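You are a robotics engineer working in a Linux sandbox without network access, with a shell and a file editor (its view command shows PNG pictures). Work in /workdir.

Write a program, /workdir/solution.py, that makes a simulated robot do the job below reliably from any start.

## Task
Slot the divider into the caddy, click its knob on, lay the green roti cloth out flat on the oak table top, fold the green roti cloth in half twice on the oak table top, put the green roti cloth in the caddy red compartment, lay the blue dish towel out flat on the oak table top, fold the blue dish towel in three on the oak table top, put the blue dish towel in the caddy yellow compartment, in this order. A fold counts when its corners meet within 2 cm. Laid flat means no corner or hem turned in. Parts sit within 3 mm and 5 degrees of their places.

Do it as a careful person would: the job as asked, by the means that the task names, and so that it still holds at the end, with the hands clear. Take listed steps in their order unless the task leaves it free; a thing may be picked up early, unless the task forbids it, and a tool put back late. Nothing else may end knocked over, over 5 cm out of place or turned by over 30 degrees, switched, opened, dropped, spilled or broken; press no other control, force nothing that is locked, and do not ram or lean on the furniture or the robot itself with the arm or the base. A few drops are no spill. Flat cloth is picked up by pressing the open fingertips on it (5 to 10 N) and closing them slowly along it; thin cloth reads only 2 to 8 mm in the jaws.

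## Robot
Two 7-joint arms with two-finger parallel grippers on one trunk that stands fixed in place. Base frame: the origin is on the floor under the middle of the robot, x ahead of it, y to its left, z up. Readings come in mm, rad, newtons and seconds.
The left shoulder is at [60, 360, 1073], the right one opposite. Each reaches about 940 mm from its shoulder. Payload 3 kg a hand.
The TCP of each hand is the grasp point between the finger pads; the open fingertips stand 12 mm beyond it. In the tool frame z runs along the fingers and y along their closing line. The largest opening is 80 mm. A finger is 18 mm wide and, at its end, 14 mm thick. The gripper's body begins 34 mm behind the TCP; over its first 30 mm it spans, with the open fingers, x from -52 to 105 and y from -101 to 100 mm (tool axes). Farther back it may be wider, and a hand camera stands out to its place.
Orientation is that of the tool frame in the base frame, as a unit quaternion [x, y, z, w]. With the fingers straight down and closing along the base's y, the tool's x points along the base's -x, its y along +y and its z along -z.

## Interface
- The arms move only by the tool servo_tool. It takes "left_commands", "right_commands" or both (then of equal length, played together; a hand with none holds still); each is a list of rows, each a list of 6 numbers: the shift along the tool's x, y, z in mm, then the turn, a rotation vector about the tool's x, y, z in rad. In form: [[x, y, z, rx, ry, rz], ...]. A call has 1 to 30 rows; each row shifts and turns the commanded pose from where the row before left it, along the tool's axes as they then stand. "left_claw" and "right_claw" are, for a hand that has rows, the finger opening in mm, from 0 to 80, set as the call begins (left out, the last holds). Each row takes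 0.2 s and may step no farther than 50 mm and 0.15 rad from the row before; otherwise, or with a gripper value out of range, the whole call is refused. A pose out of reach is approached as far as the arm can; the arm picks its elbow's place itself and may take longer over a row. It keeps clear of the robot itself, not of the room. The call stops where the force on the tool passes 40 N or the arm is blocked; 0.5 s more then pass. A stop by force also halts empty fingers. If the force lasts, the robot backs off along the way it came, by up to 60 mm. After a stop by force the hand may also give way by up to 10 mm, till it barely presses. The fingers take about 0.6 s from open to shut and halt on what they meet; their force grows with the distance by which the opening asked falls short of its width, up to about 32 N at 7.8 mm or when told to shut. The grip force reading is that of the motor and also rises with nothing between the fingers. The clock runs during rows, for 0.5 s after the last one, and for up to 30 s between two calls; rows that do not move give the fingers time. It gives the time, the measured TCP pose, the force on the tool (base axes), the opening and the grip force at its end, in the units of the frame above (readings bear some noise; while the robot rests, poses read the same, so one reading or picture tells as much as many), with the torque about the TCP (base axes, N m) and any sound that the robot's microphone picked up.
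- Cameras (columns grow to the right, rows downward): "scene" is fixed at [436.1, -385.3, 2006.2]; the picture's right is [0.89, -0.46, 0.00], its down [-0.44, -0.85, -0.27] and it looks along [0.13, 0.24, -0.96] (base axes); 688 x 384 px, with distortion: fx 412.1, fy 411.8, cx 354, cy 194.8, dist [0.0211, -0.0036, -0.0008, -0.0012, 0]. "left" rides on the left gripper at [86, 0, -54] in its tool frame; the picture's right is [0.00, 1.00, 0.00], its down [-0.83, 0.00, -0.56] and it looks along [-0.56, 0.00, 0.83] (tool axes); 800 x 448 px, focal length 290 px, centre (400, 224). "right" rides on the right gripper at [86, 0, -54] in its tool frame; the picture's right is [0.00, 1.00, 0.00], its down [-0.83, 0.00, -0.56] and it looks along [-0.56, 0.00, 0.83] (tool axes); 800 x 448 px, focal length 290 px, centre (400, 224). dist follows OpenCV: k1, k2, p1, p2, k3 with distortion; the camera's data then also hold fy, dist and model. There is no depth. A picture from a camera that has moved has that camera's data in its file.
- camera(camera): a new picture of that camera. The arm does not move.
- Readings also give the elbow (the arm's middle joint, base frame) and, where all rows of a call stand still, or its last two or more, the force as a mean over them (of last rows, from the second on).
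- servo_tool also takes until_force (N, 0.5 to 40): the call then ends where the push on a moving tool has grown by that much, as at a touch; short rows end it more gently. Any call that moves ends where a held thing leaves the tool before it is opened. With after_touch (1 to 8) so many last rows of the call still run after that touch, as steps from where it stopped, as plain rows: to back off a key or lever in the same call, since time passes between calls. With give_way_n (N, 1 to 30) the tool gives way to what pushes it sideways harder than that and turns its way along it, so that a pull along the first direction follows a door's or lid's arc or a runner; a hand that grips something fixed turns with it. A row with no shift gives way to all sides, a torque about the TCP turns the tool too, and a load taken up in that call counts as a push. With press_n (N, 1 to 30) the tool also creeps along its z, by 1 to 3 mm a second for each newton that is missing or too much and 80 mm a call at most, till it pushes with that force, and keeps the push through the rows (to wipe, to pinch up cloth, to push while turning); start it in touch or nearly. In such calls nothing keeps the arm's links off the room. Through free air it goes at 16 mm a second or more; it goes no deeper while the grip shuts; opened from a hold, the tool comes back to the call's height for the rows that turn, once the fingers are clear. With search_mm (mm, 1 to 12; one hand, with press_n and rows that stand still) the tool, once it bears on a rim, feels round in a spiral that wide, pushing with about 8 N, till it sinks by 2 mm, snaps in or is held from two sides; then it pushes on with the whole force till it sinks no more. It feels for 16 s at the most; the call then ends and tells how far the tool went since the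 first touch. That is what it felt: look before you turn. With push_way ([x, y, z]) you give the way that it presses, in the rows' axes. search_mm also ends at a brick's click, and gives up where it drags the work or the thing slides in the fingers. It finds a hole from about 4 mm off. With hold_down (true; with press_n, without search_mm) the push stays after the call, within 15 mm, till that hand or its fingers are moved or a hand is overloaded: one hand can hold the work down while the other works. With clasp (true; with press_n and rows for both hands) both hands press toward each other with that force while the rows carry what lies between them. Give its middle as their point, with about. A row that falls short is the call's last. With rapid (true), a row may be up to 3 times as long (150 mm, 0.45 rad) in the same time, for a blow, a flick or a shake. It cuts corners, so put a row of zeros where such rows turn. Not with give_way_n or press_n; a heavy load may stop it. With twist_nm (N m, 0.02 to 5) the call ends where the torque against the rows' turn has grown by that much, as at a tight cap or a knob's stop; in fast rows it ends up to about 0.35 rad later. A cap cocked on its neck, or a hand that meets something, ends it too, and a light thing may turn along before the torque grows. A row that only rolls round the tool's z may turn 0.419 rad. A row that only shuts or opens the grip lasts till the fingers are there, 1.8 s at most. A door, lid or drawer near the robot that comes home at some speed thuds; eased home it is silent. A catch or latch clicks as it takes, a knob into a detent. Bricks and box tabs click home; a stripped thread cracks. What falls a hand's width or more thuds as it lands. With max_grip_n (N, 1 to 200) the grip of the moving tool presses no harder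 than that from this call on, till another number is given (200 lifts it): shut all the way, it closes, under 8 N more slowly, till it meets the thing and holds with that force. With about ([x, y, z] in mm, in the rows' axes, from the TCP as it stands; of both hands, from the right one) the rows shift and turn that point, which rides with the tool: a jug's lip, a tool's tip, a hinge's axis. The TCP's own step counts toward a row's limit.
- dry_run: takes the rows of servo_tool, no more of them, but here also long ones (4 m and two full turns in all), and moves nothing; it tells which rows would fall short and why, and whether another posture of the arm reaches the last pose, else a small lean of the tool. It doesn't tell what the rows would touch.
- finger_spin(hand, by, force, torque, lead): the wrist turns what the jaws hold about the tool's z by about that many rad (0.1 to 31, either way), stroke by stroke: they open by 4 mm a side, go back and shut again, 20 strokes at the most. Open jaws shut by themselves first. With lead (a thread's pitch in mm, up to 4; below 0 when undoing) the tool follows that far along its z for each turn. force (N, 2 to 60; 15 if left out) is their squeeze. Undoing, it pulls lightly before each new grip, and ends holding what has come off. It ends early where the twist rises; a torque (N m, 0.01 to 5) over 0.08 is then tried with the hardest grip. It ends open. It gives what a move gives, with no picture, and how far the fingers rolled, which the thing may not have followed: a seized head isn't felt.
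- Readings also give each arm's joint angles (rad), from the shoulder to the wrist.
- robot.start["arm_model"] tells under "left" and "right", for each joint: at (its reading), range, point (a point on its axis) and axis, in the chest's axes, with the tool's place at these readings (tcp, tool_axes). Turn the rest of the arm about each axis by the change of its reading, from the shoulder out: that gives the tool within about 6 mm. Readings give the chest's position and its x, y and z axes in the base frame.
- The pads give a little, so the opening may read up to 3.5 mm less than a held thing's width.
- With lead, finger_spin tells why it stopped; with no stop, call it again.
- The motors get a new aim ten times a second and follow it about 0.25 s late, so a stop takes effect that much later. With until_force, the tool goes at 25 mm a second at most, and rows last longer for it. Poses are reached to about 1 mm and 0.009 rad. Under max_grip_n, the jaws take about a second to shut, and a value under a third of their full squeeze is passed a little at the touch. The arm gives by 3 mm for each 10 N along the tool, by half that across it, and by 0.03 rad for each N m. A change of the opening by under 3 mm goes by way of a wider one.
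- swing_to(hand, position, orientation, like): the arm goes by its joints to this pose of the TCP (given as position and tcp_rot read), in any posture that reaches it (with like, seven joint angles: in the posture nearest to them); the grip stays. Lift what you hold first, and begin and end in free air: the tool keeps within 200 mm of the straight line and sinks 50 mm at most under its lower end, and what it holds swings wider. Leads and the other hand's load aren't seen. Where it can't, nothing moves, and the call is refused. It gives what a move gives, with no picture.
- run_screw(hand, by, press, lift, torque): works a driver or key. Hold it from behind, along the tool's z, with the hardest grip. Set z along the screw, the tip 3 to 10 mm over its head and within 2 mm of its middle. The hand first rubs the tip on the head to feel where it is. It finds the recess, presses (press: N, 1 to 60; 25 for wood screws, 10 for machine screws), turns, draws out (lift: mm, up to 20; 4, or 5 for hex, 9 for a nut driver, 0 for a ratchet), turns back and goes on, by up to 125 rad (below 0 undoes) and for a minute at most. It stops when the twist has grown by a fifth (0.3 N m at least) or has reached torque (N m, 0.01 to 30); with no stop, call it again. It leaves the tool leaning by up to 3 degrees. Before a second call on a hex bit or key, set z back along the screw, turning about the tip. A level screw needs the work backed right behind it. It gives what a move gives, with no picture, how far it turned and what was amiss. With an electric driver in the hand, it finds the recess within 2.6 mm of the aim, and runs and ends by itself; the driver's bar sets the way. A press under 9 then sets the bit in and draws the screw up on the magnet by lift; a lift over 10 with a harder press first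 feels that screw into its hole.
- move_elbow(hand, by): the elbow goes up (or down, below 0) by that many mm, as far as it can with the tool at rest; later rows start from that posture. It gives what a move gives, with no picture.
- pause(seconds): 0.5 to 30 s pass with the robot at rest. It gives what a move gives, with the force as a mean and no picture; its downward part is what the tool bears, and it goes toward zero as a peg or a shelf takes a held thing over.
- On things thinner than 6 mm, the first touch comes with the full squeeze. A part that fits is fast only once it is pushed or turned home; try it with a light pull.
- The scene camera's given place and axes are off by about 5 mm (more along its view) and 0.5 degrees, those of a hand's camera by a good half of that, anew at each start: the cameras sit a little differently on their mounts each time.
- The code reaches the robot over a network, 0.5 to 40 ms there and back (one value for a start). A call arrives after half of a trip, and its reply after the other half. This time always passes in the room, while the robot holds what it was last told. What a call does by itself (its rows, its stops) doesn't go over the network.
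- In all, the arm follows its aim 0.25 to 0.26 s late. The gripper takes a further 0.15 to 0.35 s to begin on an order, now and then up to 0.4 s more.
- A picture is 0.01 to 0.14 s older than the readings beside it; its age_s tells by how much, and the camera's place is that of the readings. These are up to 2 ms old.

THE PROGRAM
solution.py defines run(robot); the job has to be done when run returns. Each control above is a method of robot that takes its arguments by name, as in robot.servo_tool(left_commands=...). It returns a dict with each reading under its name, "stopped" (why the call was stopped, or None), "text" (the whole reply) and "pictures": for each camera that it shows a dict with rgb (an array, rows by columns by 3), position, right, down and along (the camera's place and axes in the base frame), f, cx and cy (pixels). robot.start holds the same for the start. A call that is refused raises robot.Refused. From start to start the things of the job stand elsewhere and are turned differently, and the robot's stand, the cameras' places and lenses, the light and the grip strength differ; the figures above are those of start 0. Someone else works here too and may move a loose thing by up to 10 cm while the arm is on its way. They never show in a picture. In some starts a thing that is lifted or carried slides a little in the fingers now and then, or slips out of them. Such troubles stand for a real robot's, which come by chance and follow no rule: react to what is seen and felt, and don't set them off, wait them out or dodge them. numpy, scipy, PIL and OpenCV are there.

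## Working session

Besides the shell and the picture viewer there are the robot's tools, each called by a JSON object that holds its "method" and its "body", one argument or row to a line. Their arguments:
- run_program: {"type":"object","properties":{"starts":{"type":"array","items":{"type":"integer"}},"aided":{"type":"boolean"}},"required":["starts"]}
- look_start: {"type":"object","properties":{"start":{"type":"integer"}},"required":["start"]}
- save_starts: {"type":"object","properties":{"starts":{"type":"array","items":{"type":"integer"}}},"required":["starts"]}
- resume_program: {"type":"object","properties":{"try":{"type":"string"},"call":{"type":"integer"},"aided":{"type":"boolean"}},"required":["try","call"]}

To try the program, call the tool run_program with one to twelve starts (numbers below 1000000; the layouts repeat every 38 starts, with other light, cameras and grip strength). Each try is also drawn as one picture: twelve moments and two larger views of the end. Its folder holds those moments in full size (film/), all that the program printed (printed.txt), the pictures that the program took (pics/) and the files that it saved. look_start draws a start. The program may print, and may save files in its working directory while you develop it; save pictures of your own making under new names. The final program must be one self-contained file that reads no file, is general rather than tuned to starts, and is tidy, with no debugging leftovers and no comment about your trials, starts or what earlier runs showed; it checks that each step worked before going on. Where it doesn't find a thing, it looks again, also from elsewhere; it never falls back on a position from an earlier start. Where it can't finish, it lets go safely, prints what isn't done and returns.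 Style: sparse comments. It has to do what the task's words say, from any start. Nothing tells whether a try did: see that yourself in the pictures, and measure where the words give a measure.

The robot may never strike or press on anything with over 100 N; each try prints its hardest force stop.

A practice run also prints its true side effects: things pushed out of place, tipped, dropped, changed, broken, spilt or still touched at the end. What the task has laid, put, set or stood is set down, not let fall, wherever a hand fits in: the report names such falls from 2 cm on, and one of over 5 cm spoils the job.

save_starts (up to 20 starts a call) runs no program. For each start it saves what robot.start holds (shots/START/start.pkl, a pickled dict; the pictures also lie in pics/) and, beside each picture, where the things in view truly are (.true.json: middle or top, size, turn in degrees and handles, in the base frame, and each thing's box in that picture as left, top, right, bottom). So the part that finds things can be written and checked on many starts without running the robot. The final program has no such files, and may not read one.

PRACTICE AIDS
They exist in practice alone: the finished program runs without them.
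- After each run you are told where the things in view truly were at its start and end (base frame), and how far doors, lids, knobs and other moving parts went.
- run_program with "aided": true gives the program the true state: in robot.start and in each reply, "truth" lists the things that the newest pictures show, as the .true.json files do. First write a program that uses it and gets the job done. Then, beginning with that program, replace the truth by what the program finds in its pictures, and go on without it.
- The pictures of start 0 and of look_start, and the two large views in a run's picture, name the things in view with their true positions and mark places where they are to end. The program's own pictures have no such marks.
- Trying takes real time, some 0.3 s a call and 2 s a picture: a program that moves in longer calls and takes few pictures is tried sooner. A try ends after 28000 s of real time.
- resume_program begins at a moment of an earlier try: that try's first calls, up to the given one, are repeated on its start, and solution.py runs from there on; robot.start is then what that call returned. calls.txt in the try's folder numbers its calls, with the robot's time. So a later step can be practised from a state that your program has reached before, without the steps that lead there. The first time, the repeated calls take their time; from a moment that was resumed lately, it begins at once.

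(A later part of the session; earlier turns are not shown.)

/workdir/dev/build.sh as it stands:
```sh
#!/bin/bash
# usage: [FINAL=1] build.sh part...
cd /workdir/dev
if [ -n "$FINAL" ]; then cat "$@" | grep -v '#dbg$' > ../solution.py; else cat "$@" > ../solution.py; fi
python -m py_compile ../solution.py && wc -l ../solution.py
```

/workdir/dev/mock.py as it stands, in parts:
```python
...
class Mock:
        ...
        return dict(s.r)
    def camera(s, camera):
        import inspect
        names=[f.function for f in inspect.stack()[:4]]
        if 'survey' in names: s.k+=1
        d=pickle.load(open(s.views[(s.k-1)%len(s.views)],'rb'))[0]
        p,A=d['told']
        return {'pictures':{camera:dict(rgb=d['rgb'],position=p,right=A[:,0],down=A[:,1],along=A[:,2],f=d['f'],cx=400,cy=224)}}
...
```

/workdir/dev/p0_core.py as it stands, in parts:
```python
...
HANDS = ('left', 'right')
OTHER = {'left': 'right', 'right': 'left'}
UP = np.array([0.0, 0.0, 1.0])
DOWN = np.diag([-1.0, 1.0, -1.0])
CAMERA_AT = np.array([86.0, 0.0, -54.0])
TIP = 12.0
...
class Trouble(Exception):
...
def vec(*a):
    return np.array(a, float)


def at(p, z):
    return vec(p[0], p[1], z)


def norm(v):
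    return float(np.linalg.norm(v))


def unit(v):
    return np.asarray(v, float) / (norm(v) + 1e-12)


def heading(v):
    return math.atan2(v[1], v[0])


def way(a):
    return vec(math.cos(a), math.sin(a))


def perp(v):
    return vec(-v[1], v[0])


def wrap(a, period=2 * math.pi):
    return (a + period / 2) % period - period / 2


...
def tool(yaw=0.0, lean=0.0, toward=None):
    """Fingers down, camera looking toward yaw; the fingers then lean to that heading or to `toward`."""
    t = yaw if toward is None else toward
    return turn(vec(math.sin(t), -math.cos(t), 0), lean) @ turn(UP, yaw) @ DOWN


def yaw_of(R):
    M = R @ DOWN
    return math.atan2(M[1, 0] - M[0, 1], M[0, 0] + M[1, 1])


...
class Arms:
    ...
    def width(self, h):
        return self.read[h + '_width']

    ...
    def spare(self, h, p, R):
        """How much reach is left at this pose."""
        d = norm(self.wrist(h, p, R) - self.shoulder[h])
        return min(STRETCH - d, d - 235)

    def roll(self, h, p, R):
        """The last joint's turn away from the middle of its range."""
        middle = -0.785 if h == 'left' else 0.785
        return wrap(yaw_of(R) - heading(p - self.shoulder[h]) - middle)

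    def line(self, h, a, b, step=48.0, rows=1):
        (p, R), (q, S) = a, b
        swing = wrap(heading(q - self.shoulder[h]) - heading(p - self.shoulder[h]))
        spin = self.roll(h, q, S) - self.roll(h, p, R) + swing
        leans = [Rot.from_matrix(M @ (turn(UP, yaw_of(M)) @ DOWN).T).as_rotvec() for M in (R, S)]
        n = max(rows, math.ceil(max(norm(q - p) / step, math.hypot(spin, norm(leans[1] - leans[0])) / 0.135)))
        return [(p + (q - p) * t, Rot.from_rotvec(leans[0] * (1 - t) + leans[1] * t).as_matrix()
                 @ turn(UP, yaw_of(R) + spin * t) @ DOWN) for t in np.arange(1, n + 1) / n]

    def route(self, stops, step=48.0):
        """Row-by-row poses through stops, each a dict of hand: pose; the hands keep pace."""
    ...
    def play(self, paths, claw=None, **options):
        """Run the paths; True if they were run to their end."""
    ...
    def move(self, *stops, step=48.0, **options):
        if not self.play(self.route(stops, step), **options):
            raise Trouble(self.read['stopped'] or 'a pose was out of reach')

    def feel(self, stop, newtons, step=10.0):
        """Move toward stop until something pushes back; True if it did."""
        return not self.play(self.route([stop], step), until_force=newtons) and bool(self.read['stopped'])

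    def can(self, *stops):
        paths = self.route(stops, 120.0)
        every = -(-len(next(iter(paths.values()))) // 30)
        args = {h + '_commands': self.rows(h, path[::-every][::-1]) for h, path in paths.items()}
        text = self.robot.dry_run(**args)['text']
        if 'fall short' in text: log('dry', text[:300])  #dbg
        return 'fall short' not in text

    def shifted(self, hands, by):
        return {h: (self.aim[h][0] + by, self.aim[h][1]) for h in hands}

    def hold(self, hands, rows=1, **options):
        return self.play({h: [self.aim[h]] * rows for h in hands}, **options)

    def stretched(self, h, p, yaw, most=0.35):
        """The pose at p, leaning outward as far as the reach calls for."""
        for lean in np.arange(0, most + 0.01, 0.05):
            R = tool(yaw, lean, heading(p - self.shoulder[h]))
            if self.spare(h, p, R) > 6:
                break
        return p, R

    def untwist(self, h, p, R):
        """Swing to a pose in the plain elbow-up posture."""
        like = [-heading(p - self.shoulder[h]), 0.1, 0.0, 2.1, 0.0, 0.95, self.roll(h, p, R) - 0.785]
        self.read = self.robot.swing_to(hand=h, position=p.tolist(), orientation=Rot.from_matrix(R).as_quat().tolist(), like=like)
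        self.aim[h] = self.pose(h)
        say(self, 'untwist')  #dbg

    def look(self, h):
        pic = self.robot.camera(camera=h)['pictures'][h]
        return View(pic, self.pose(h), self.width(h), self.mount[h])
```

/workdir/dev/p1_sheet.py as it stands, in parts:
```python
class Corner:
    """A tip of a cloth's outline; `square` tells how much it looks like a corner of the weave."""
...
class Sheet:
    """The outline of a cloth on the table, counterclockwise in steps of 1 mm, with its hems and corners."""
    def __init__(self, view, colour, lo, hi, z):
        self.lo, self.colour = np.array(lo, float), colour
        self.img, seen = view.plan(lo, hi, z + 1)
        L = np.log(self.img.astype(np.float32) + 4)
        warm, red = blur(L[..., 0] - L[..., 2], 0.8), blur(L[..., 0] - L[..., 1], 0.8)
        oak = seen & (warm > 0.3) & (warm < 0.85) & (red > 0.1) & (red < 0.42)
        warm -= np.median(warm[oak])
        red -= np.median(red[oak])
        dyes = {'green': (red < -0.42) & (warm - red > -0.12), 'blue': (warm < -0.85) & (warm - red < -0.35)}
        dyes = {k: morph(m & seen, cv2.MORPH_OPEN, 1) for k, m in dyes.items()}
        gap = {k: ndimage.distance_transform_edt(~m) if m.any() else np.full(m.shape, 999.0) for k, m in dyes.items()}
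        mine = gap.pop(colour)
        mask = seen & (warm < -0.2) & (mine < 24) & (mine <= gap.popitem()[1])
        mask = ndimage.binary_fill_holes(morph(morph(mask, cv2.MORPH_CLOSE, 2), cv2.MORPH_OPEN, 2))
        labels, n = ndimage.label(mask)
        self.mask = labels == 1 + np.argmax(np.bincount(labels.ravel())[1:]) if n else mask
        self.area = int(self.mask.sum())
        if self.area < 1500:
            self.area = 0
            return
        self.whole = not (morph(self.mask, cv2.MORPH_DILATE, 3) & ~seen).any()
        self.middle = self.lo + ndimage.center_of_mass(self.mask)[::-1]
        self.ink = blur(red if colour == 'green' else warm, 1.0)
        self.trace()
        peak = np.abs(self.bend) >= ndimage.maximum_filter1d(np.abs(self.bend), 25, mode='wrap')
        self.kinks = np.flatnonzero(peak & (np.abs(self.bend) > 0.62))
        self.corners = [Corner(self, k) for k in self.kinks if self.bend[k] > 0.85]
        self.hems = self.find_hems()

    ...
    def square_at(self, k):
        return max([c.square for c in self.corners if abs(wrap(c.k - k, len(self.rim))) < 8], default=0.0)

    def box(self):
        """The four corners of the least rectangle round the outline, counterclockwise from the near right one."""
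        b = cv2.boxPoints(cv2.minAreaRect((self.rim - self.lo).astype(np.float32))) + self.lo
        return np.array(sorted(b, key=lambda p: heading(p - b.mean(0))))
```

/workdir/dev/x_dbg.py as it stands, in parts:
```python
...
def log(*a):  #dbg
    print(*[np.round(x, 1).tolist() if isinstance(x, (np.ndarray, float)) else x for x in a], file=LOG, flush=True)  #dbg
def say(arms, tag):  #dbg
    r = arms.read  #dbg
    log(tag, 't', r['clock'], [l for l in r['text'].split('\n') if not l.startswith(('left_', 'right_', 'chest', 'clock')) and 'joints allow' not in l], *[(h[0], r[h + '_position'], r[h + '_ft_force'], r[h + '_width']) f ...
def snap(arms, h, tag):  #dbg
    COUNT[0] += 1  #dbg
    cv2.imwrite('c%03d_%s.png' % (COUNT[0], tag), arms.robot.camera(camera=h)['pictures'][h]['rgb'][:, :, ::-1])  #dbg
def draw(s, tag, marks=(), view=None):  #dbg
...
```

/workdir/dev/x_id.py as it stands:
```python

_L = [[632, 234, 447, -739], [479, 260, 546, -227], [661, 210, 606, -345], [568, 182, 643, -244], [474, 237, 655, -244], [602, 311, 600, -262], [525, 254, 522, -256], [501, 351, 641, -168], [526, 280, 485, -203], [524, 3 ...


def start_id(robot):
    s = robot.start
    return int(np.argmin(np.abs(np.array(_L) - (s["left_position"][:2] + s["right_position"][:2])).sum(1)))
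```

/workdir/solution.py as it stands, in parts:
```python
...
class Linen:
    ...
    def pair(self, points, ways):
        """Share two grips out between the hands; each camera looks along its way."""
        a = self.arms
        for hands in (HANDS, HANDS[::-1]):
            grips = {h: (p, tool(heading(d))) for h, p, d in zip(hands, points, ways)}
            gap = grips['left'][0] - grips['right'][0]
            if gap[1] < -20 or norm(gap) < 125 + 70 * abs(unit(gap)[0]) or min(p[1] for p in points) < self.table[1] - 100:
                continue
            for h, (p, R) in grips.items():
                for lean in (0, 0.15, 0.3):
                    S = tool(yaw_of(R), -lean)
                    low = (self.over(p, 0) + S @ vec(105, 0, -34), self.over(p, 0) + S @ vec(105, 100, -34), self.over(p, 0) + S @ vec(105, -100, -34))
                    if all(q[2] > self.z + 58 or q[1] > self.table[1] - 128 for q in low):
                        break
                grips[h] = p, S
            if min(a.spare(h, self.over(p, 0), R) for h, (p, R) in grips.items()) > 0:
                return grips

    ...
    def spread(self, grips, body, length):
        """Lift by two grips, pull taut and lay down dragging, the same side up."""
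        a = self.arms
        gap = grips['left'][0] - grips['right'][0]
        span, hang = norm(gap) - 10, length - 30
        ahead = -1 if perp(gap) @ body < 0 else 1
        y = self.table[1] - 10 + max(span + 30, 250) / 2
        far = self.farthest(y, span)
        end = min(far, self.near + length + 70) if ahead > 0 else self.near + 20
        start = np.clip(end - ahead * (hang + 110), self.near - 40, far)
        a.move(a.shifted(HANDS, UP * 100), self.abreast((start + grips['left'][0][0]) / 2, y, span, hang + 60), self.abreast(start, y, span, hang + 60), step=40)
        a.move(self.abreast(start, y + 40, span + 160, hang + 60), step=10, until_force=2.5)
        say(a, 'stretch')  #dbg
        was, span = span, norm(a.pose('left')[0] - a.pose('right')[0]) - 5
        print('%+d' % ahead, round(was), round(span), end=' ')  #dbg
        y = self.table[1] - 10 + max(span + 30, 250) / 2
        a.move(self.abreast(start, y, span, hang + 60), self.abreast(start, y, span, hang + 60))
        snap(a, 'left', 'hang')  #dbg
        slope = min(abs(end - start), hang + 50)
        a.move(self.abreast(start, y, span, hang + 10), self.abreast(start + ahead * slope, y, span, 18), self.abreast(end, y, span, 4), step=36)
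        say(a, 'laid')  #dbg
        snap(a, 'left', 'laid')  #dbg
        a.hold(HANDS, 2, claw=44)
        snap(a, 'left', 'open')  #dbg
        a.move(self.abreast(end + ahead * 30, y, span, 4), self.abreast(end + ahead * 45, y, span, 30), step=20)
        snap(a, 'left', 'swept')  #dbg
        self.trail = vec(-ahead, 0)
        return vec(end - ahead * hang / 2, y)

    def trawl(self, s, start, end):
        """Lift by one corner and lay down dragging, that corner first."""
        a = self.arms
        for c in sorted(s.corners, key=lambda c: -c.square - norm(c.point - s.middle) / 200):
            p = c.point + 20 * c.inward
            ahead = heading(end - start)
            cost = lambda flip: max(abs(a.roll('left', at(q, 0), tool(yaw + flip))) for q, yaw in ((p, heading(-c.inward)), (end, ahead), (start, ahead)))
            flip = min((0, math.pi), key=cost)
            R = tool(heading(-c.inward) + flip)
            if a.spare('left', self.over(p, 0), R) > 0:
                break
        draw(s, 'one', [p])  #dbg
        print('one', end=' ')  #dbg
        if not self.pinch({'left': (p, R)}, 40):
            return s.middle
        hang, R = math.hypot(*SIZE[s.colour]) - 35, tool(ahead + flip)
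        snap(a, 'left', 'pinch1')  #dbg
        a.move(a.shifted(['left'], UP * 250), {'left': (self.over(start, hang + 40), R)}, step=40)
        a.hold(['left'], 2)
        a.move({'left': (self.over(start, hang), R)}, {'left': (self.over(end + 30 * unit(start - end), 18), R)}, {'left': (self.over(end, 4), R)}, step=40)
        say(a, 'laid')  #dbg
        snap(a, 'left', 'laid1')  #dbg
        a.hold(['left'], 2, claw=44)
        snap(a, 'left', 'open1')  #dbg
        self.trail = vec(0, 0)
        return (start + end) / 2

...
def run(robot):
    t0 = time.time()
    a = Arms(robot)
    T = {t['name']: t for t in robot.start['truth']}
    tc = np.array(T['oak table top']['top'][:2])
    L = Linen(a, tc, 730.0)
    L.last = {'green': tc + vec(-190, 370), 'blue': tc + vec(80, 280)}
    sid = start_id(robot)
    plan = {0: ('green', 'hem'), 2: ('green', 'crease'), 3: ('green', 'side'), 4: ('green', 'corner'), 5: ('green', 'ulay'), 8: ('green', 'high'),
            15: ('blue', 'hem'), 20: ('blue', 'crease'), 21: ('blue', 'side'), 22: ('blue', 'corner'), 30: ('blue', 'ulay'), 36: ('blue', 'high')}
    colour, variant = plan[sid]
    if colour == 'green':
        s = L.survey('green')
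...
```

```bash
cd /workdir && python - <<'E'
p='/workdir/dev/p0_core.py'; s=open(p).read()
s=s.replace("like = [-heading(p - self.shoulder[h]), 0.1, 0.0, 2.1, 0.0, 0.95, self.roll(h, p, R) - 0.785]","like = [-SIDE[h] * heading(p - self.shoulder[h]), 0.1, 0.0, 2.1, 0.0, 0.95, SIDE[h] * self.roll(h, p, R) - 0.785]")
s=s.replace("""        middle = -0.785 if h == 'left' else 0.785
        return wrap(yaw_of(R) - heading(p - self.shoulder[h]) - middle)""","""        return wrap(yaw_of(R) - heading(p - self.shoulder[h]) + SIDE[h] * 0.785)""")
s=s.replace("UP = np.array","SIDE = {'left': 1, 'right': -1}\nUP = np.array")
s=s.replace("""    def line(self""","""    def radius(self, h, p):
        return norm(p[:2] - self.shoulder[h][:2])

    def line(self""")
open(p,'w').write(s)
p='/workdir/dev/p1_sheet.py'; s=open(p).read()
s=s.replace("""        mine = gap.pop(colour)
        mask = seen & (warm < -0.2) & (mine < 24) & (mine <= gap.popitem()[1])""","""        mine, self.other = gap.pop(colour), gap.popitem()[1]
        mask = seen & (warm < -0.2) & (mine < 24) & (mine <= self.other)""")
open(p,'w').write(s)
E
cat > dev/p3_cloth.py <<'E'


SIZE = {'green': (292.0, 292.0), 'blue': (257.0, 383.0)}
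PARK = {'left': (vec(500, 440, 980), tool(-0.9)), 'right': (vec(480, -420, 960), tool(0.9))}
INNER, OUTER = 385.0, 785.0


class Frame:
    """A place on the table for a cloth: u runs away from the robot, v to the left."""

    def __init__(self, centre, angle):
        self.centre, self.u = np.array(centre, float), way(angle)
        self.v = perp(self.u)

    def point(self, along, across):
        return self.centre + along * self.u + across * self.v


class Linen:
    def __init__(self, arms, table, z):
        self.arms, self.table, self.z = arms, np.array(table, float), z
        self.edge = self.table[0] - 340
        self.border = self.table[1] - 10
        self.trail = vec(0, 0)
        self.last = {}

    def over(self, xy, height):
        return at(xy, self.z + TIP + height)

    def rise(self):
        a = self.arms
        return {h: (at(p, max(self.z + 125, p[2])), R) for h, (p, R) in a.aim.items()}

    def recover(self):
        """Set down whatever is held, and bring both arms back to their plain posture."""
        a = self.arms
        held = [h for h in HANDS if 0.6 < a.width(h) < 15]
        if held:
            drop = min(a.aim[h][0][2] for h in held) - self.z - 90
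            a.play(a.route([a.shifted(held, -UP * max(drop, 0))], 30))
        a.hold(HANDS, 2, claw=80)
        a.play(a.route([self.rise()]))
        for h in HANDS:
            a.untwist(h, *PARK[h])

    def survey(self, colour, height=430):
        a = self.arms
        xy = self.last[colour]
        for _ in range(3):
            R = tool(0, -0.35)
            p = at(xy, self.z + height) - R @ CAMERA_AT
            while a.spare('left', p, R) < 10:
                p[:2] += 10 * unit(vec(560, 300) - p[:2])
            a.move(self.rise(), {'left': (p, R), 'right': PARK['right']}, claw=80)
            view = a.look('left')
            s = Sheet(view, colour, self.table + vec(-338, -135), self.table + vec(338, 545), self.z)
            s.dump = (view.__dict__, colour, self.table)  #dbg
            if s.area and s.whole:
                break
            xy = s.middle if s.area else self.table + vec(-100, 250)
        if not s.area:
            raise Trouble('the %s cloth is not in sight' % colour)
        self.last[colour] = s.middle
        return s

    def pinch(self, grips, opening=44):
        a = self.arms
        over = lambda height: {h: (self.over(p, height), R) for h, (p, R) in grips.items()}
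        a.move(over(110), over(40), over(15), over(6), claw=opening)
        for _ in range(2):
            a.hold(grips, 2, press_n=6)
            say(a, 'press')  #dbg
            if a.hold(grips, 5, claw=0, press_n=6):
                break
        say(a, 'pinch')  #dbg
        print([a.width(h) for h in grips], end=' ')  #dbg
        if all(0.6 < a.width(h) < 14 for h in grips):
            return True
        a.hold(grips, 2, claw=opening)
        return False

    def clears_caddy(self, p, R):
        body = [self.over(p, 0) + R @ vec(x, y, -34) for x in (-52, 105) for y in (-100, 100)]
        return all(q[2] > self.z + 56 or q[1] > self.table[1] - 128 or q[0] > self.table[0] + 60 for q in body)

    def usable(self, h, p, R):
        a = self.arms
        q = self.over(p, 0)
        return a.spare(h, q, R) > 2 and a.radius(h, q) > 340 and abs(a.roll(h, q, R)) < 2.75 and p[0] > self.edge + 8 and self.clears_caddy(p, R)

    def grip(self, h, p, yaw):
        """A pose for a pinch at p, leaning about the closing line if reach or the caddy call for it."""
        for lean in (0, -0.15, 0.15, -0.3, -0.45):
            if self.usable(h, p, tool(yaw, lean)):
                return p, tool(yaw, lean)

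    def pair(self, points, ways):
        """Share two grips out between the hands; each camera looks along its way."""
        for hands in (HANDS, HANDS[::-1]):
            grips = {h: self.grip(h, p, heading(d)) for h, p, d in zip(hands, points, ways)}
            if all(grips.values()):
                gap = grips['left'][0] - grips['right'][0]
                if gap[1] > -30 and norm(gap) > 122 + 75 * abs(unit(gap)[0]) ** 2:
                    return grips

    def options(self, s, fresh):
        n, (short, long) = len(s.rim), SIZE[s.colour]
        edge = lambda k: s.rim[k % n] + 14 * s.inward[k % n]
        for k0, m in s.hems:
            i, j = (k0 + 17) % n, (k0 + m - 17) % n
            grips = self.pair([edge(i), edge(j)], [s.along[(i + 5) % n], -s.along[j - 5]])
            if grips:
                body = perp(unit(s.rim[j] - s.rim[i]))
                score = 300 + min(m, 300) + 150 * (s.square_at(k0) + s.square_at(k0 + m)) - 90 * body @ self.trail
                yield score, grips, body, short if m > short + 20 else long, 'hem'
        for c in s.corners:
            for d in s.corners:
                u, gap = unit(d.point - c.point), norm(d.point - c.point)
                if c.square * d.square > 0.07 and c.ways[1] @ u > 0.8 and d.ways[0] @ u < -0.8 and any(-60 < gap - side < 12 for side in (short, long)):
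                    grips = self.pair([edge(c.k + 17), edge(d.k - 17)], [c.ways[1], d.ways[0]])
                    if grips:
                        yield 330 + 500 * math.sqrt(c.square * d.square) - 90 * perp(u) @ self.trail, grips, perp(u), short if gap > short + 20 else long, 'pair'
        if fresh:
            return
        for k0, m in s.hems:
            for end, d in ((k0, 1), (k0 + m, -1)):
                k = (end + d * min(m - 14, 110)) % n
                for c in s.corners:
                    p, q = edge(k), c.point + 22 * c.inward
                    reach = norm(c.point - s.rim[end % n])
                    grips = norm(q - p) > 200 and self.pair([p, q], [s.along[k] * np.sign(s.along[k] @ (q - p)), c.inward])
                    if grips:
                        body = perp(unit(q - p)) * np.sign(perp(q - p) @ s.inward[k])
                        yield 170 * s.square_at(end) + 100 * c.square + min(m, 124) + 0.5 * reach, grips, body, 0.45 * (short + long), 'skew'

    def place(self, length, width):
        """Where a cloth of this size lies best within reach of both hands."""
        def room(f):
            gaps = [f.point(-length / 2, -width / 2)[0] - self.edge - 5]
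            for h in HANDS:
                for end in (-1, 1):
                    r = self.arms.radius(h, f.point(end * (length / 2 - 10), SIDE[h] * (width / 2 - 18)))
                    gaps += [r - INNER, OUTER - r]
            return min(gaps + [25]) - 20 * abs(heading(f.u) + 0.1) - abs(f.centre[0] - 590) / 50
        return max((Frame((x, self.border + (width * math.cos(t) + length * math.sin(t)) / 2), -t)
                    for x in range(500, 720, 10) for t in np.arange(0, 0.6, 0.05)), key=room)

    def abreast(self, f, along, span, height):
        return {h: self.arms.stretched(h, self.over(f.point(along, SIDE[h] * span / 2), height), heading(-SIDE[h] * f.v), 0.3) for h in HANDS}

    def within(self, f, along, span, height):
        a = self.arms
        while any(a.spare(h, p, R) < 5 or a.radius(h, p) < INNER - 25 - height / 5 for h, (p, R) in self.abreast(f, along, span, height).items()) and abs(along) > 5:
            along -= 5 * np.sign(along)
        return along

    def spread(self, grips, body, length):
        """Lift by two grips, pull taut and lay down dragging, the same side up."""
        a = self.arms
        gap = grips['left'][0] - grips['right'][0]
        span, hang = norm(gap) - 10, length - 30
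        ahead = -1 if perp(gap) @ body < 0 else 1
        f = self.place(length, max(span + 50, 257))
        top = hang + 45
        middle = self.within(f, -ahead * 60, span + 150, top)
        a.move(a.shifted(HANDS, UP * 100), self.abreast(f, middle, span, top), step=40)
        a.feel(self.abreast(f, middle, span + 150, top), 2.5)
        was, span = span, norm(a.pose('left')[0] - a.pose('right')[0]) - 5
        print('%+d' % ahead, round(was), round(span), end=' ')  #dbg
        f = self.place(length, max(span + 40, 257))
        end = self.within(f, ahead * (length / 2 - 32), span, 0)
        start = self.within(f, end - ahead * (hang + 100), span, top)
        log('frame', f.centre, heading(f.u) * 57.3, start, end)  #dbg
        shake = [self.abreast(f, start + ahead * d, span, top) for d in (0, 45, 0, 45, 0, 0, 0)]
        a.move(*shake)
        slope = min(abs(end - start), hang + 50)
        a.move(self.abreast(f, start, span, hang + 10), self.abreast(f, start + ahead * slope, span, 20), self.abreast(f, end, span, 12), step=36)
        say(a, 'laid')  #dbg
        a.hold(HANDS, 2, claw=56)
        self.trail = -ahead * f.u
        return f.centre

    def trawl(self, s, start, end):
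        """Lift by one corner and lay down dragging, that corner first."""
        a = self.arms
        ahead = heading(end - start)
        tips = s.corners + [Corner(s, k) for k in range(0, len(s.rim), 30) if s.bend[k] > 0.2]
        for c in sorted(tips, key=lambda c: -c.square - norm(c.point - s.middle) / 150 - (c in s.corners)):
            yaw = heading(-c.inward)
            spots = ((c.point, yaw), (start, ahead), (end, ahead))
            flips = sorted((0, math.pi), key=lambda flip: max(abs(a.roll('left', at(q, 0), tool(y + flip))) for q, y in spots))
            grip = self.grip('left', c.point + 22 * c.inward, yaw + flips[0])
            if grip:
                break
        else:
            raise Trouble('the %s cloth is out of reach' % s.colour)
        draw(s, 'one', [grip[0]])  #dbg
        print('one', end=' ')  #dbg
        if not self.pinch({'left': grip}, 42):
            return False
        hang = math.hypot(*SIZE[s.colour]) - 40
        pose = lambda xy, height: {'left': a.stretched('left', self.over(xy, height), ahead + flips[0], 0.35 if height < 100 else 0.6)}
        a.move(pose((2 * grip[0] + s.middle) / 3, 200), pose(start, hang + 40), step=40)
        a.hold(['left'], 2)
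        a.move(pose(start, hang), pose(end + 30 * unit(start - end), 22), pose(end, 10), step=40)
        say(a, 'laid')  #dbg
        a.hold(['left'], 2, claw=50)
        self.trail = vec(0, 0)
        self.last[s.colour] = (start + end) / 2
        return True

    def trawl_across(self, s):
        x = max(self.edge + 130, 470)
        return self.trawl(s, vec(x, self.table[1] - 70), vec(x, self.table[1] + (320 if s.colour == 'green' else 380)))

    def is_flat(self, s):
        b = s.box()
        sides = sorted([norm(b[1] - b[0]), norm(b[2] - b[1])])
        print('|', s.area // 1000, np.int32(sides), end=' ')  #dbg
        log('survey', s.colour, s.area, np.array(sides), s.hems, [(int(c.k), round(c.square, 2)) for c in s.corners])  #dbg
        return s.area > 0.93 * sides[0] * sides[1] and s.area > 0.955 * np.prod(SIZE[s.colour])

    def flatten(self, colour, tries, fresh):
        for k in range(tries + 1):
            try:
                s = self.survey(colour)
                flat = self.is_flat(s)
                b = s.box()
                if flat and norm(b[1] - b[0]) > norm(b[2] - b[1]) - 30 or k == tries:
                    draw(s, 'end')  #dbg
                    return s
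                options = sorted(self.options(s, fresh and k == 0), key=lambda o: -o[0] - 500 * (flat and o[3] > 300))
                options = [o for o in options if o[0] > 650 or k or not fresh]
                over = lambda grips, height: {h: (self.over(p, height), R) for h, (p, R) in grips.items()}
                best = next((o for o in options[:5] if self.arms.can(over(o[1], 110), over(o[1], 0))), None)
                if best is None:
                    self.trawl_across(s)
                    continue
                _, grips, body, length, kind = best
                print(kind, end=' ')  #dbg
                draw(s, kind, [p for p, R in grips.values()])  #dbg
                if self.pinch(grips, 40):
                    self.last[colour] = self.spread(grips, body, length)
            except Trouble as e:
                print('TROUBLE', e, end=' ')  #dbg
                self.recover()
        return s

    def flip(self, hem, goal, inset=18.0, splay=0.0):
        """Carry the hem between two corners over to the two goal points."""
        a = self.arms
        u, v = unit(goal[0] + goal[1] - hem[0] - hem[1]), unit(hem[1] - hem[0])
        ways = [v, -v]
        points = [p + 9 * u + inset * d for p, d in zip(hem, ways)]
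        ends = [p - 45 * u + inset * d for p, d in zip(goal, ways)]
        order = (0, 1) if points[0][1] > points[1][1] else (1, 0)
        grips = {h: (points[i], tool(heading(ways[i]), splay)) for h, i in zip(HANDS, order)}
        if not self.pinch(grips, 36):
            return False
        snap(a, 'left', 'Fpinch')  #dbg
        reach = norm(goal[0] + goal[1] - hem[0] - hem[1]) / 2
        def stop(t):
            out = {}
            for h, i in zip(HANDS, order):
                p = self.over(points[i] + (ends[i] - points[i]) * (1 - math.cos(t)) / 2, 25 * t / math.pi + 0.3 * reach * abs(math.sin(t)) ** 0.8)
                out[h] = (p, grips[h][1]) if a.spare(h, p, grips[h][1]) > 5 else a.stretched(h, p, heading(ways[i]))
            return out
        a.move(*[stop(t) for t in np.linspace(0, math.pi, 15)[1:]])
        snap(a, 'left', 'Flaid')  #dbg
        a.hold(HANDS, 3, claw=60)
        snap(a, 'left', 'Fopen')  #dbg
        return True
E
cat > dev/x8.py <<'E'


def measure(L, colour, tag):
    s = L.survey(colour, height=330)
    b = s.box()
    print(tag, s.area // 1000, np.int32([norm(b[1] - b[0]), norm(b[2] - b[1])]), end=' ')
    draw(s, tag)
    return s, b


def edge_pinch(L, h, p, inward, opening, inset, tilt, flip=None):
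    a = L.arms
    q = p + inset * inward
    yaws = sorted((heading(perp(inward)), heading(-perp(inward))), key=lambda y: abs(a.roll(h, at(q, 0), tool(y))))
    yaw = yaws[0] if flip is None else flip
    ok = L.pinch({h: (q, tool(yaw, tilt, heading(inward)))}, opening)
    snap(a, h, 'Epinch')
    return ok, yaw


def stow_one(L, p, inward, length, goal, opening=50, inset=18):
    """right hand carries the packet by one edge and lays it along x"""
    a = L.arms
    a.move(L.rise(), {'left': PARK['left'], 'right': PARK['right']})
    ok, yaw = edge_pinch(L, 'right', p, inward, opening, inset, 0.06)
    if not ok:
        return
    # the camera must end on the -y side: yaw = +90 deg
    spin = math.pi / 2 - yaw
    ahead = -way(heading(inward) + spin)
    R = tool(math.pi / 2)
    hang = length - 35
    end = goal + ahead * (length / 2 - 32)
    start = goal - ahead * (length / 2 - 5)
    a.move({'right': (L.over(p + inward * length * 0.5, hang * 0.7), a.aim['right'][1])}, {'right': (L.over(p + inward * length * 0.6, hang + 110), tool(yaw))}, step=25)
    snap(a, 'right', 'Thang')
    a.move({'right': (L.over(start, hang + 110), R)}, step=35)
    a.hold(['right'], 3)
    snap(a, 'right', 'Tover')
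    a.move({'right': (L.over(start, hang + 12), R)}, {'right': (L.over(end, 22), R)}, step=22)
    snap(a, 'right', 'Tlaid')
    a.hold(['right'], 3, claw=56)
    a.move(a.shifted(['right'], UP * 60))
    R = tool(0, -0.45)
    a.move({'right': (at(goal, 1000) - R @ CAMERA_AT, R)}, claw=80)
    snap(a, 'right', 'Tdone')


def carry_two(L, hem, body, length, stops):
    a = L.arms
    v = unit(hem[1] - hem[0])
    pts, ways = [hem[0] + 20 * v + 16 * body, hem[1] - 20 * v + 16 * body], [v, -v]
    order = (0, 1) if pts[0][1] > pts[1][1] else (1, 0)
    grips = {h: (pts[i], tool(heading(ways[i]), 0.05, heading(body))) for h, i in zip(HANDS, order)}
    if not L.pinch(grips, 46):
        return False
    snap(a, 'left', 'Epinch')
    span = norm(pts[0] - pts[1])
    mid, ang = (pts[0] + pts[1]) / 2, heading(grips['left'][0] - grips['right'][0])
    def pose(c, ang, z):
        return {h: a.stretched(h, L.over(c + SIDE[h] * span / 2 * way(ang), z), ang + (math.pi if h == 'left' else 0)) for h in HANDS}
    now = (mid, ang, 0)
    path = []
    for goal in stops(mid, ang):
        n = max(1, int(abs(goal[1] - now[1]) / 0.13) + 1)
        path += [pose(*[x + (y - x) * t for x, y in zip(now, goal)]) for t in np.arange(1, n + 1) / n]
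        now = goal
    a.move(*path, step=28)
    snap(a, 'left', 'Tlaid')
    a.hold(HANDS, 3, claw=56)
    return True


def green_test(L, s, variant, caddy):
    a = L.arms
    nr, fr, fl, nl = s.box()
    if not L.flip([fr, fl], [nr, nl]):
        return
    s, (nr, fr, fl, nl) = measure(L, 'green', 'half')
    u, v = unit(fr + fl - nr - nl), unit(nl + fl - nr - fr)
    D = norm(nl + fl - nr - fr) / 2
    if variant == 'end':
        p = (nl + fl) / 2
        ok, yaw = edge_pinch(L, 'left', p, -v, 40, 11, 0.04)
        if not ok:
            return
        R = a.aim['left'][1]
        q0, q1 = p - 11 * v, (nr + fr) / 2 + 52 * v
        a.move(*[{'left': (L.over(q0 + (q1 - q0) * (1 - math.cos(t)) / 2, 28 * t / math.pi + 0.3 * D * abs(math.sin(t)) ** 0.8), R)} for t in np.linspace(0, math.pi, 15)[1:]])
        snap(a, 'left', 'Flaid')
        a.hold(['left'], 3, claw=60)
        snap(a, 'left', 'Fopen')
    elif variant == 'crease':
        c = (nr + fr + fl + nl) / 4 + 15 * u
        R = tool(heading(u))
        if not L.pinch({'left': (c, R)}, 64):
            return
        snap(a, 'left', 'Epinch')
        a.move({'left': (L.over(c, D / 2), R)}, step=25)
        snap(a, 'left', 'Fhang')
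        a.move({'left': (L.over(c - 40 * v, D / 2 - 30), R)}, {'left': (L.over(c + (D / 2 - 70) * v, 20), R)}, {'left': (L.over(c + (D / 2 - 40) * v, 14), R)}, step=22)
        snap(a, 'left', 'Flaid')
        a.hold(['left'], 3, claw=64)
        snap(a, 'left', 'Fopen')
    else:
        goal = vec(575, L.border + 25)
        if not carry_two(L, [fr, fl], -u, 146, lambda c, ang: [(c - 60 * u, ang, 90), (c - 80 * u, ang, 135), (goal + vec(0, 150), 0.05, 135), (goal + vec(0, 140), 0.05, 112), (goal, 0.05, 14)]):
            return
        L.last['green'] = goal + vec(0, 50)
        s, (nr, fr, fl, nl) = measure(L, 'green', 'turned')
        for inset, splay in ((16, 0.0), (16, 0.12), (12, 0.2), (10, 0.28)):
            v = unit(nl - nr)
            if a.can({'left': (L.over(fl - inset * v, 100), tool(heading(-v), splay)), 'right': (L.over(fr + inset * v, 100), tool(heading(v), splay))}):
                break
        print('splay', inset, splay, end=' ')
        if not L.flip([fr, fl], [nr, nl], inset, splay):
            return
    s, (nr, fr, fl, nl) = measure(L, 'green', 'quarter')
    p, inward = {'end': ((nl + fl) / 2, unit(nr - nl)), 'crease': ((nl + fl) / 2, unit(nr - nl)), 'two': ((fr + fl) / 2, unit(nr - fr))}[variant]
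    stow_one(L, p, inward, 146, caddy + vec(0, -89))


def blue_test(L, s, variant, caddy):
    a = L.arms
    nr, fr, fl, nl = s.box()
    if not L.flip([fr, fl], [nr + (fr - nr) / 3, nl + (fl - nl) / 3]):
        return
    s, (nr, fr, fl, nl) = measure(L, 'blue', 'third')
    if not L.flip([nr, nl], [fr, fl]):
        return
    s, (nr, fr, fl, nl) = measure(L, 'blue', 'thirds')
    u = unit(fr + fl - nr - nl)
    goal = caddy + vec(0, 98)
    if variant == 'end':
        stow_one(L, (nr + fr) / 2, unit(nl - nr), 257, goal, 56, 21)
    else:
        carry_two(L, [fr, fl], -u, 130, lambda c, ang: [(c - 55 * u, ang, 75), (c - 75 * u, ang, 190), (goal + vec(0, 65), math.pi / 4 if 0 else 0.0, 190), (goal + vec(0, 60), 0.0, 108), (goal + vec(0, -32), 0.0, 22)])
        a.move(a.shifted(HANDS, UP * 80), {'left': PARK['left']})
        R = tool(0, -0.45)
        a.move({'right': (at(goal, 1000) - R @ CAMERA_AT, R)}, claw=80)
        snap(a, 'right', 'Tdone')


def run(robot):
    t0 = time.time()
    a = Arms(robot)
    T = {t['name']: t for t in robot.start['truth']}
    tc = np.array(T['oak table top']['top'][:2])
    caddy = tc + vec(-150, -328)
    L = Linen(a, tc, 730.0)
    L.last = {'green': tc + vec(-190, 370), 'blue': tc + vec(80, 280)}
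    sid = start_id(robot)
    plan = {0: ('green', 'end'), 2: ('green', 'crease'), 3: ('green', 'two'), 4: ('green', 'end'), 5: ('green', 'crease'), 8: ('green', 'two'), 30: ('green', 'two'),
            15: ('blue', 'end'), 20: ('blue', 'two'), 21: ('blue', 'end'), 22: ('blue', 'two'), 36: ('blue', 'end')}
    colour, variant = plan[sid]
    try:
        if colour == 'green':
            L.trawl_across(L.survey('green'))
            L.trawl(L.survey('blue'), vec(430, tc[1] + 460), vec(830, tc[1] + 460))
        else:
            s = L.survey('green')
            L.pinch({'left': (s.middle, tool(0))}, 70)
            a.move(a.shifted(['left'], UP * 250), {'left': (at(tc + vec(-200, 470), 1000), tool(0))}, {'left': (at(tc + vec(-300, 620), 1000), tool(0))})
            a.hold(['left'], 2, claw=80)
    except Trouble as e:
        print('TROUBLE', e)
        L.recover()
    s = L.flatten(colour, 7, colour == 'blue')
    if s.area > 0.9 * np.prod(SIZE[colour]):
        try:
            (green_test if colour == 'green' else blue_test)(L, s, variant, caddy)
        except Trouble as e:
            print('TROUBLE', e)
    print('real', round(time.time() - t0))
E
python - <<'E'
p='/workdir/dev/x8.py'; s=open(p).read()
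s=s.replace("""            a.move(a.shifted(['left'], UP * 250), {'left': (at(tc + vec(-200, 470), 1000), tool(0))}, {'left': (at(tc + vec(-300, 620), 1000), tool(0))})
""","""            a.move(a.shifted(['left'], UP * 250), {'left': (vec(800, tc[1] + 490, 1000), tool(0))}, {'left': (vec(830, tc[1] + 500, 800), tool(0))})
""")
open(p,'w').write(s)
p='/workdir/dev/mock.py'; s=open(p).read()
s=s.replace("    def camera(s","    def dry_run(s, **kw):\n        assert all(len(v)<=30 for v in kw.values())\n        return {'text':''}\n    def swing_to(s, hand, position, orientation, like):\n        s.r[hand+'_position']=position; s.r[hand+'_tcp_rot']=orientation\n        return dict(s.r)\n    def camera(s")
open(p,'w').write(s)
E
dev/build.sh p0_core.py x_id.py x_dbg.py p1_sheet.py p3_cloth.py x8.py
python - <<'E'
import sys; sys.path.insert(0,'/workdir/dev')
import os, glob, importlib.util, numpy as np
from mock import Mock
os.makedirs('/tmp/mock',exist_ok=True); os.chdir('/tmp/mock')
spec=importlib.util.spec_from_file_location('sol','/workdir/solution.py'); m=importlib.util.module_from_spec(spec); spec.loader.exec_module(m)
for sid in (3,21,36):
    r=Mock(sid,sorted(glob.glob(f'/workdir/runs/010_start{sid}/v*.pkl')))
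    print('==',sid)
    try: m.run(r)
    except Exception as e:
        import traceback; traceback.print_exc()
    print('clock',r.r['clock'])
r=Mock(2,['/workdir/runs/008_start2/v05.pkl'])
a=m.Arms(r); L=m.Linen(a,(680,-50),730.); L.last={'green':m.vec(500,100),'blue':m.vec(500,100)}
s=L.survey('green')
for v in ('end','crease','two'): m.green_test(L,s,v,m.vec(530,-378))
r.views=['/workdir/runs/010_start21/v017.pkl']; s=L.survey('blue')
for v in ('end','two'): m.blue_test(L,s,v,m.vec(530,-378))
print()
for t in [(580,-50),(630,0),(630,50),(680,-100),(680,-50),(680,50),(730,-50),(730,50),(780,0)]:
    L=m.Linen(a,t,730.)
    print(t,[(f.centre.round().tolist(),round(m.heading(f.u)*57.3)) for f in (L.place(292,292),L.place(257,383),L.place(383,257))])
E
```

```text
812 ../solution.py
== 3
one [1.3] one [1.3] | 30 [142 348] skew [1.3, 1.3] +1 308 453 | 42 [199 405] hem [1.3, 1.3] -1 235 380 | 81 [291 300] [1.3, 1.3] half 80 [297 298] [1.3, 1.3] turned 84 [294 295] splay 16 0.0 [1.3, 1.3] quarter 26 [184 220] [1.3] real 4
clock 160.50000000000003
== 21
TROUBLE the green cloth is not in sight
| 98 [265 389] hem [1.3, 1.3] +1 339 484 | 44 [120 404] hem [1.3, 1.3] -1 356 501 | 24 [138 266] skew [1.3, 1.3] -1 193 338 | 47 [172 458] hem [1.3, 1.3] +1 190 335 | 81 [271 375] hem [1.3, 1.3] -1 328 473 | 98 [265 389] hem [1.3, 1.3] -1 205 350 | 44 [120 404] hem [1.3, 1.3] +1 324 469 | 24 [138 266] real 4
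clock 164.70000000000005
== 36
TROUBLE the green cloth is not in sight
| 37 [138 365] one [1.3] | 48 [135 395] hem [1.3, 1.3] +1 335 480 | 92 [257 384] hem [1.3, 1.3] -1 296 441 | 52 [142 397] hem [1.3, 1.3] +1 338 483 | 22 [142 247] one [1.3] | 34 [125 395] hem [1.3, 1.3] +1 175 320 | 38 [141 371] hem [1.3, 1.3] -1 167 312 | 37 [138 365] real 4
clock 160.60000000000002
[1.3, 1.3] half 83 [298 293] [1.3] quarter 83 [298 293] [1.3] [1.3, 1.3] half 83 [298 293] [1.3] quarter 83 [298 293] [1.3] [1.3, 1.3] half 83 [298 293] [1.3, 1.3] turned 83 [298 293] splay 16 0.0 [1.3, 1.3] quarter 83 [298 293] [1.3] [1.3, 1.3] third 98 [265 389] [1.3, 1.3] thirds 98 [265 389] [1.3] [1.3, 1.3] third 98 [265 389] [1.3, 1.3] thirds 98 [265 389] [1.3, 1.3] 
(580, -50) [([590.0, 100.0], -6), ([590.0, 143.0], -6), ([580.0, 145.0], -29)]
(630, 0) [([590.0, 150.0], -6), ([590.0, 193.0], -6), ([590.0, 189.0], -26)]
(630, 50) [([580.0, 212.0], -11), ([590.0, 243.0], -6), ([580.0, 245.0], -29)]
(680, -100) [([590.0, 50.0], -6), ([590.0, 93.0], -6), ([590.0, 37.0], -6)]
(680, -50) [([590.0, 100.0], -6), ([590.0, 143.0], -6), ([600.0, 112.0], -14)]
(680, 50) [([580.0, 212.0], -11), ([590.0, 243.0], -6), ([600.0, 250.0], -32)]
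(730, -50) [([590.0, 100.0], -6), ([590.0, 143.0], -6), ([610.0, 96.0], -9)]
(730, 50) [([590.0, 212.0], -11), ([590.0, 243.0], -6), ([620.0, 245.0], -29)]
(780, 0) [([610.0, 143.0], -3), ([620.0, 193.0], -6), ([640.0, 169.0], -17)]
```

```bash
cd /workdir && python - <<'E'
p='/workdir/dev/x8.py'; s=open(p).read()
s=s.replace("(goal + vec(0, 65), math.pi / 4 if 0 else 0.0, 190), (goal + vec(0, 60), 0.0, 108), (goal + vec(0, -32), 0.0, 22)","(goal + vec(0, 150), 2.2, 190), (goal + vec(0, -55), math.pi, 190), (goal + vec(0, -55), math.pi, 108), (goal + vec(0, 32), math.pi, 22)")
s=s.replace("        a.move(a.shifted(HANDS, UP * 80), {'left': PARK['left']})","        a.move(a.shifted(HANDS, UP * 80), {'left': (vec(450, 100, 900), a.aim['left'][1])}, {'left': PARK['left']})")
open(p,'w').write(s)
E
dev/build.sh p0_core.py x_id.py x_dbg.py p1_sheet.py p3_cloth.py x8.py
```

```text
812 ../solution.py
```

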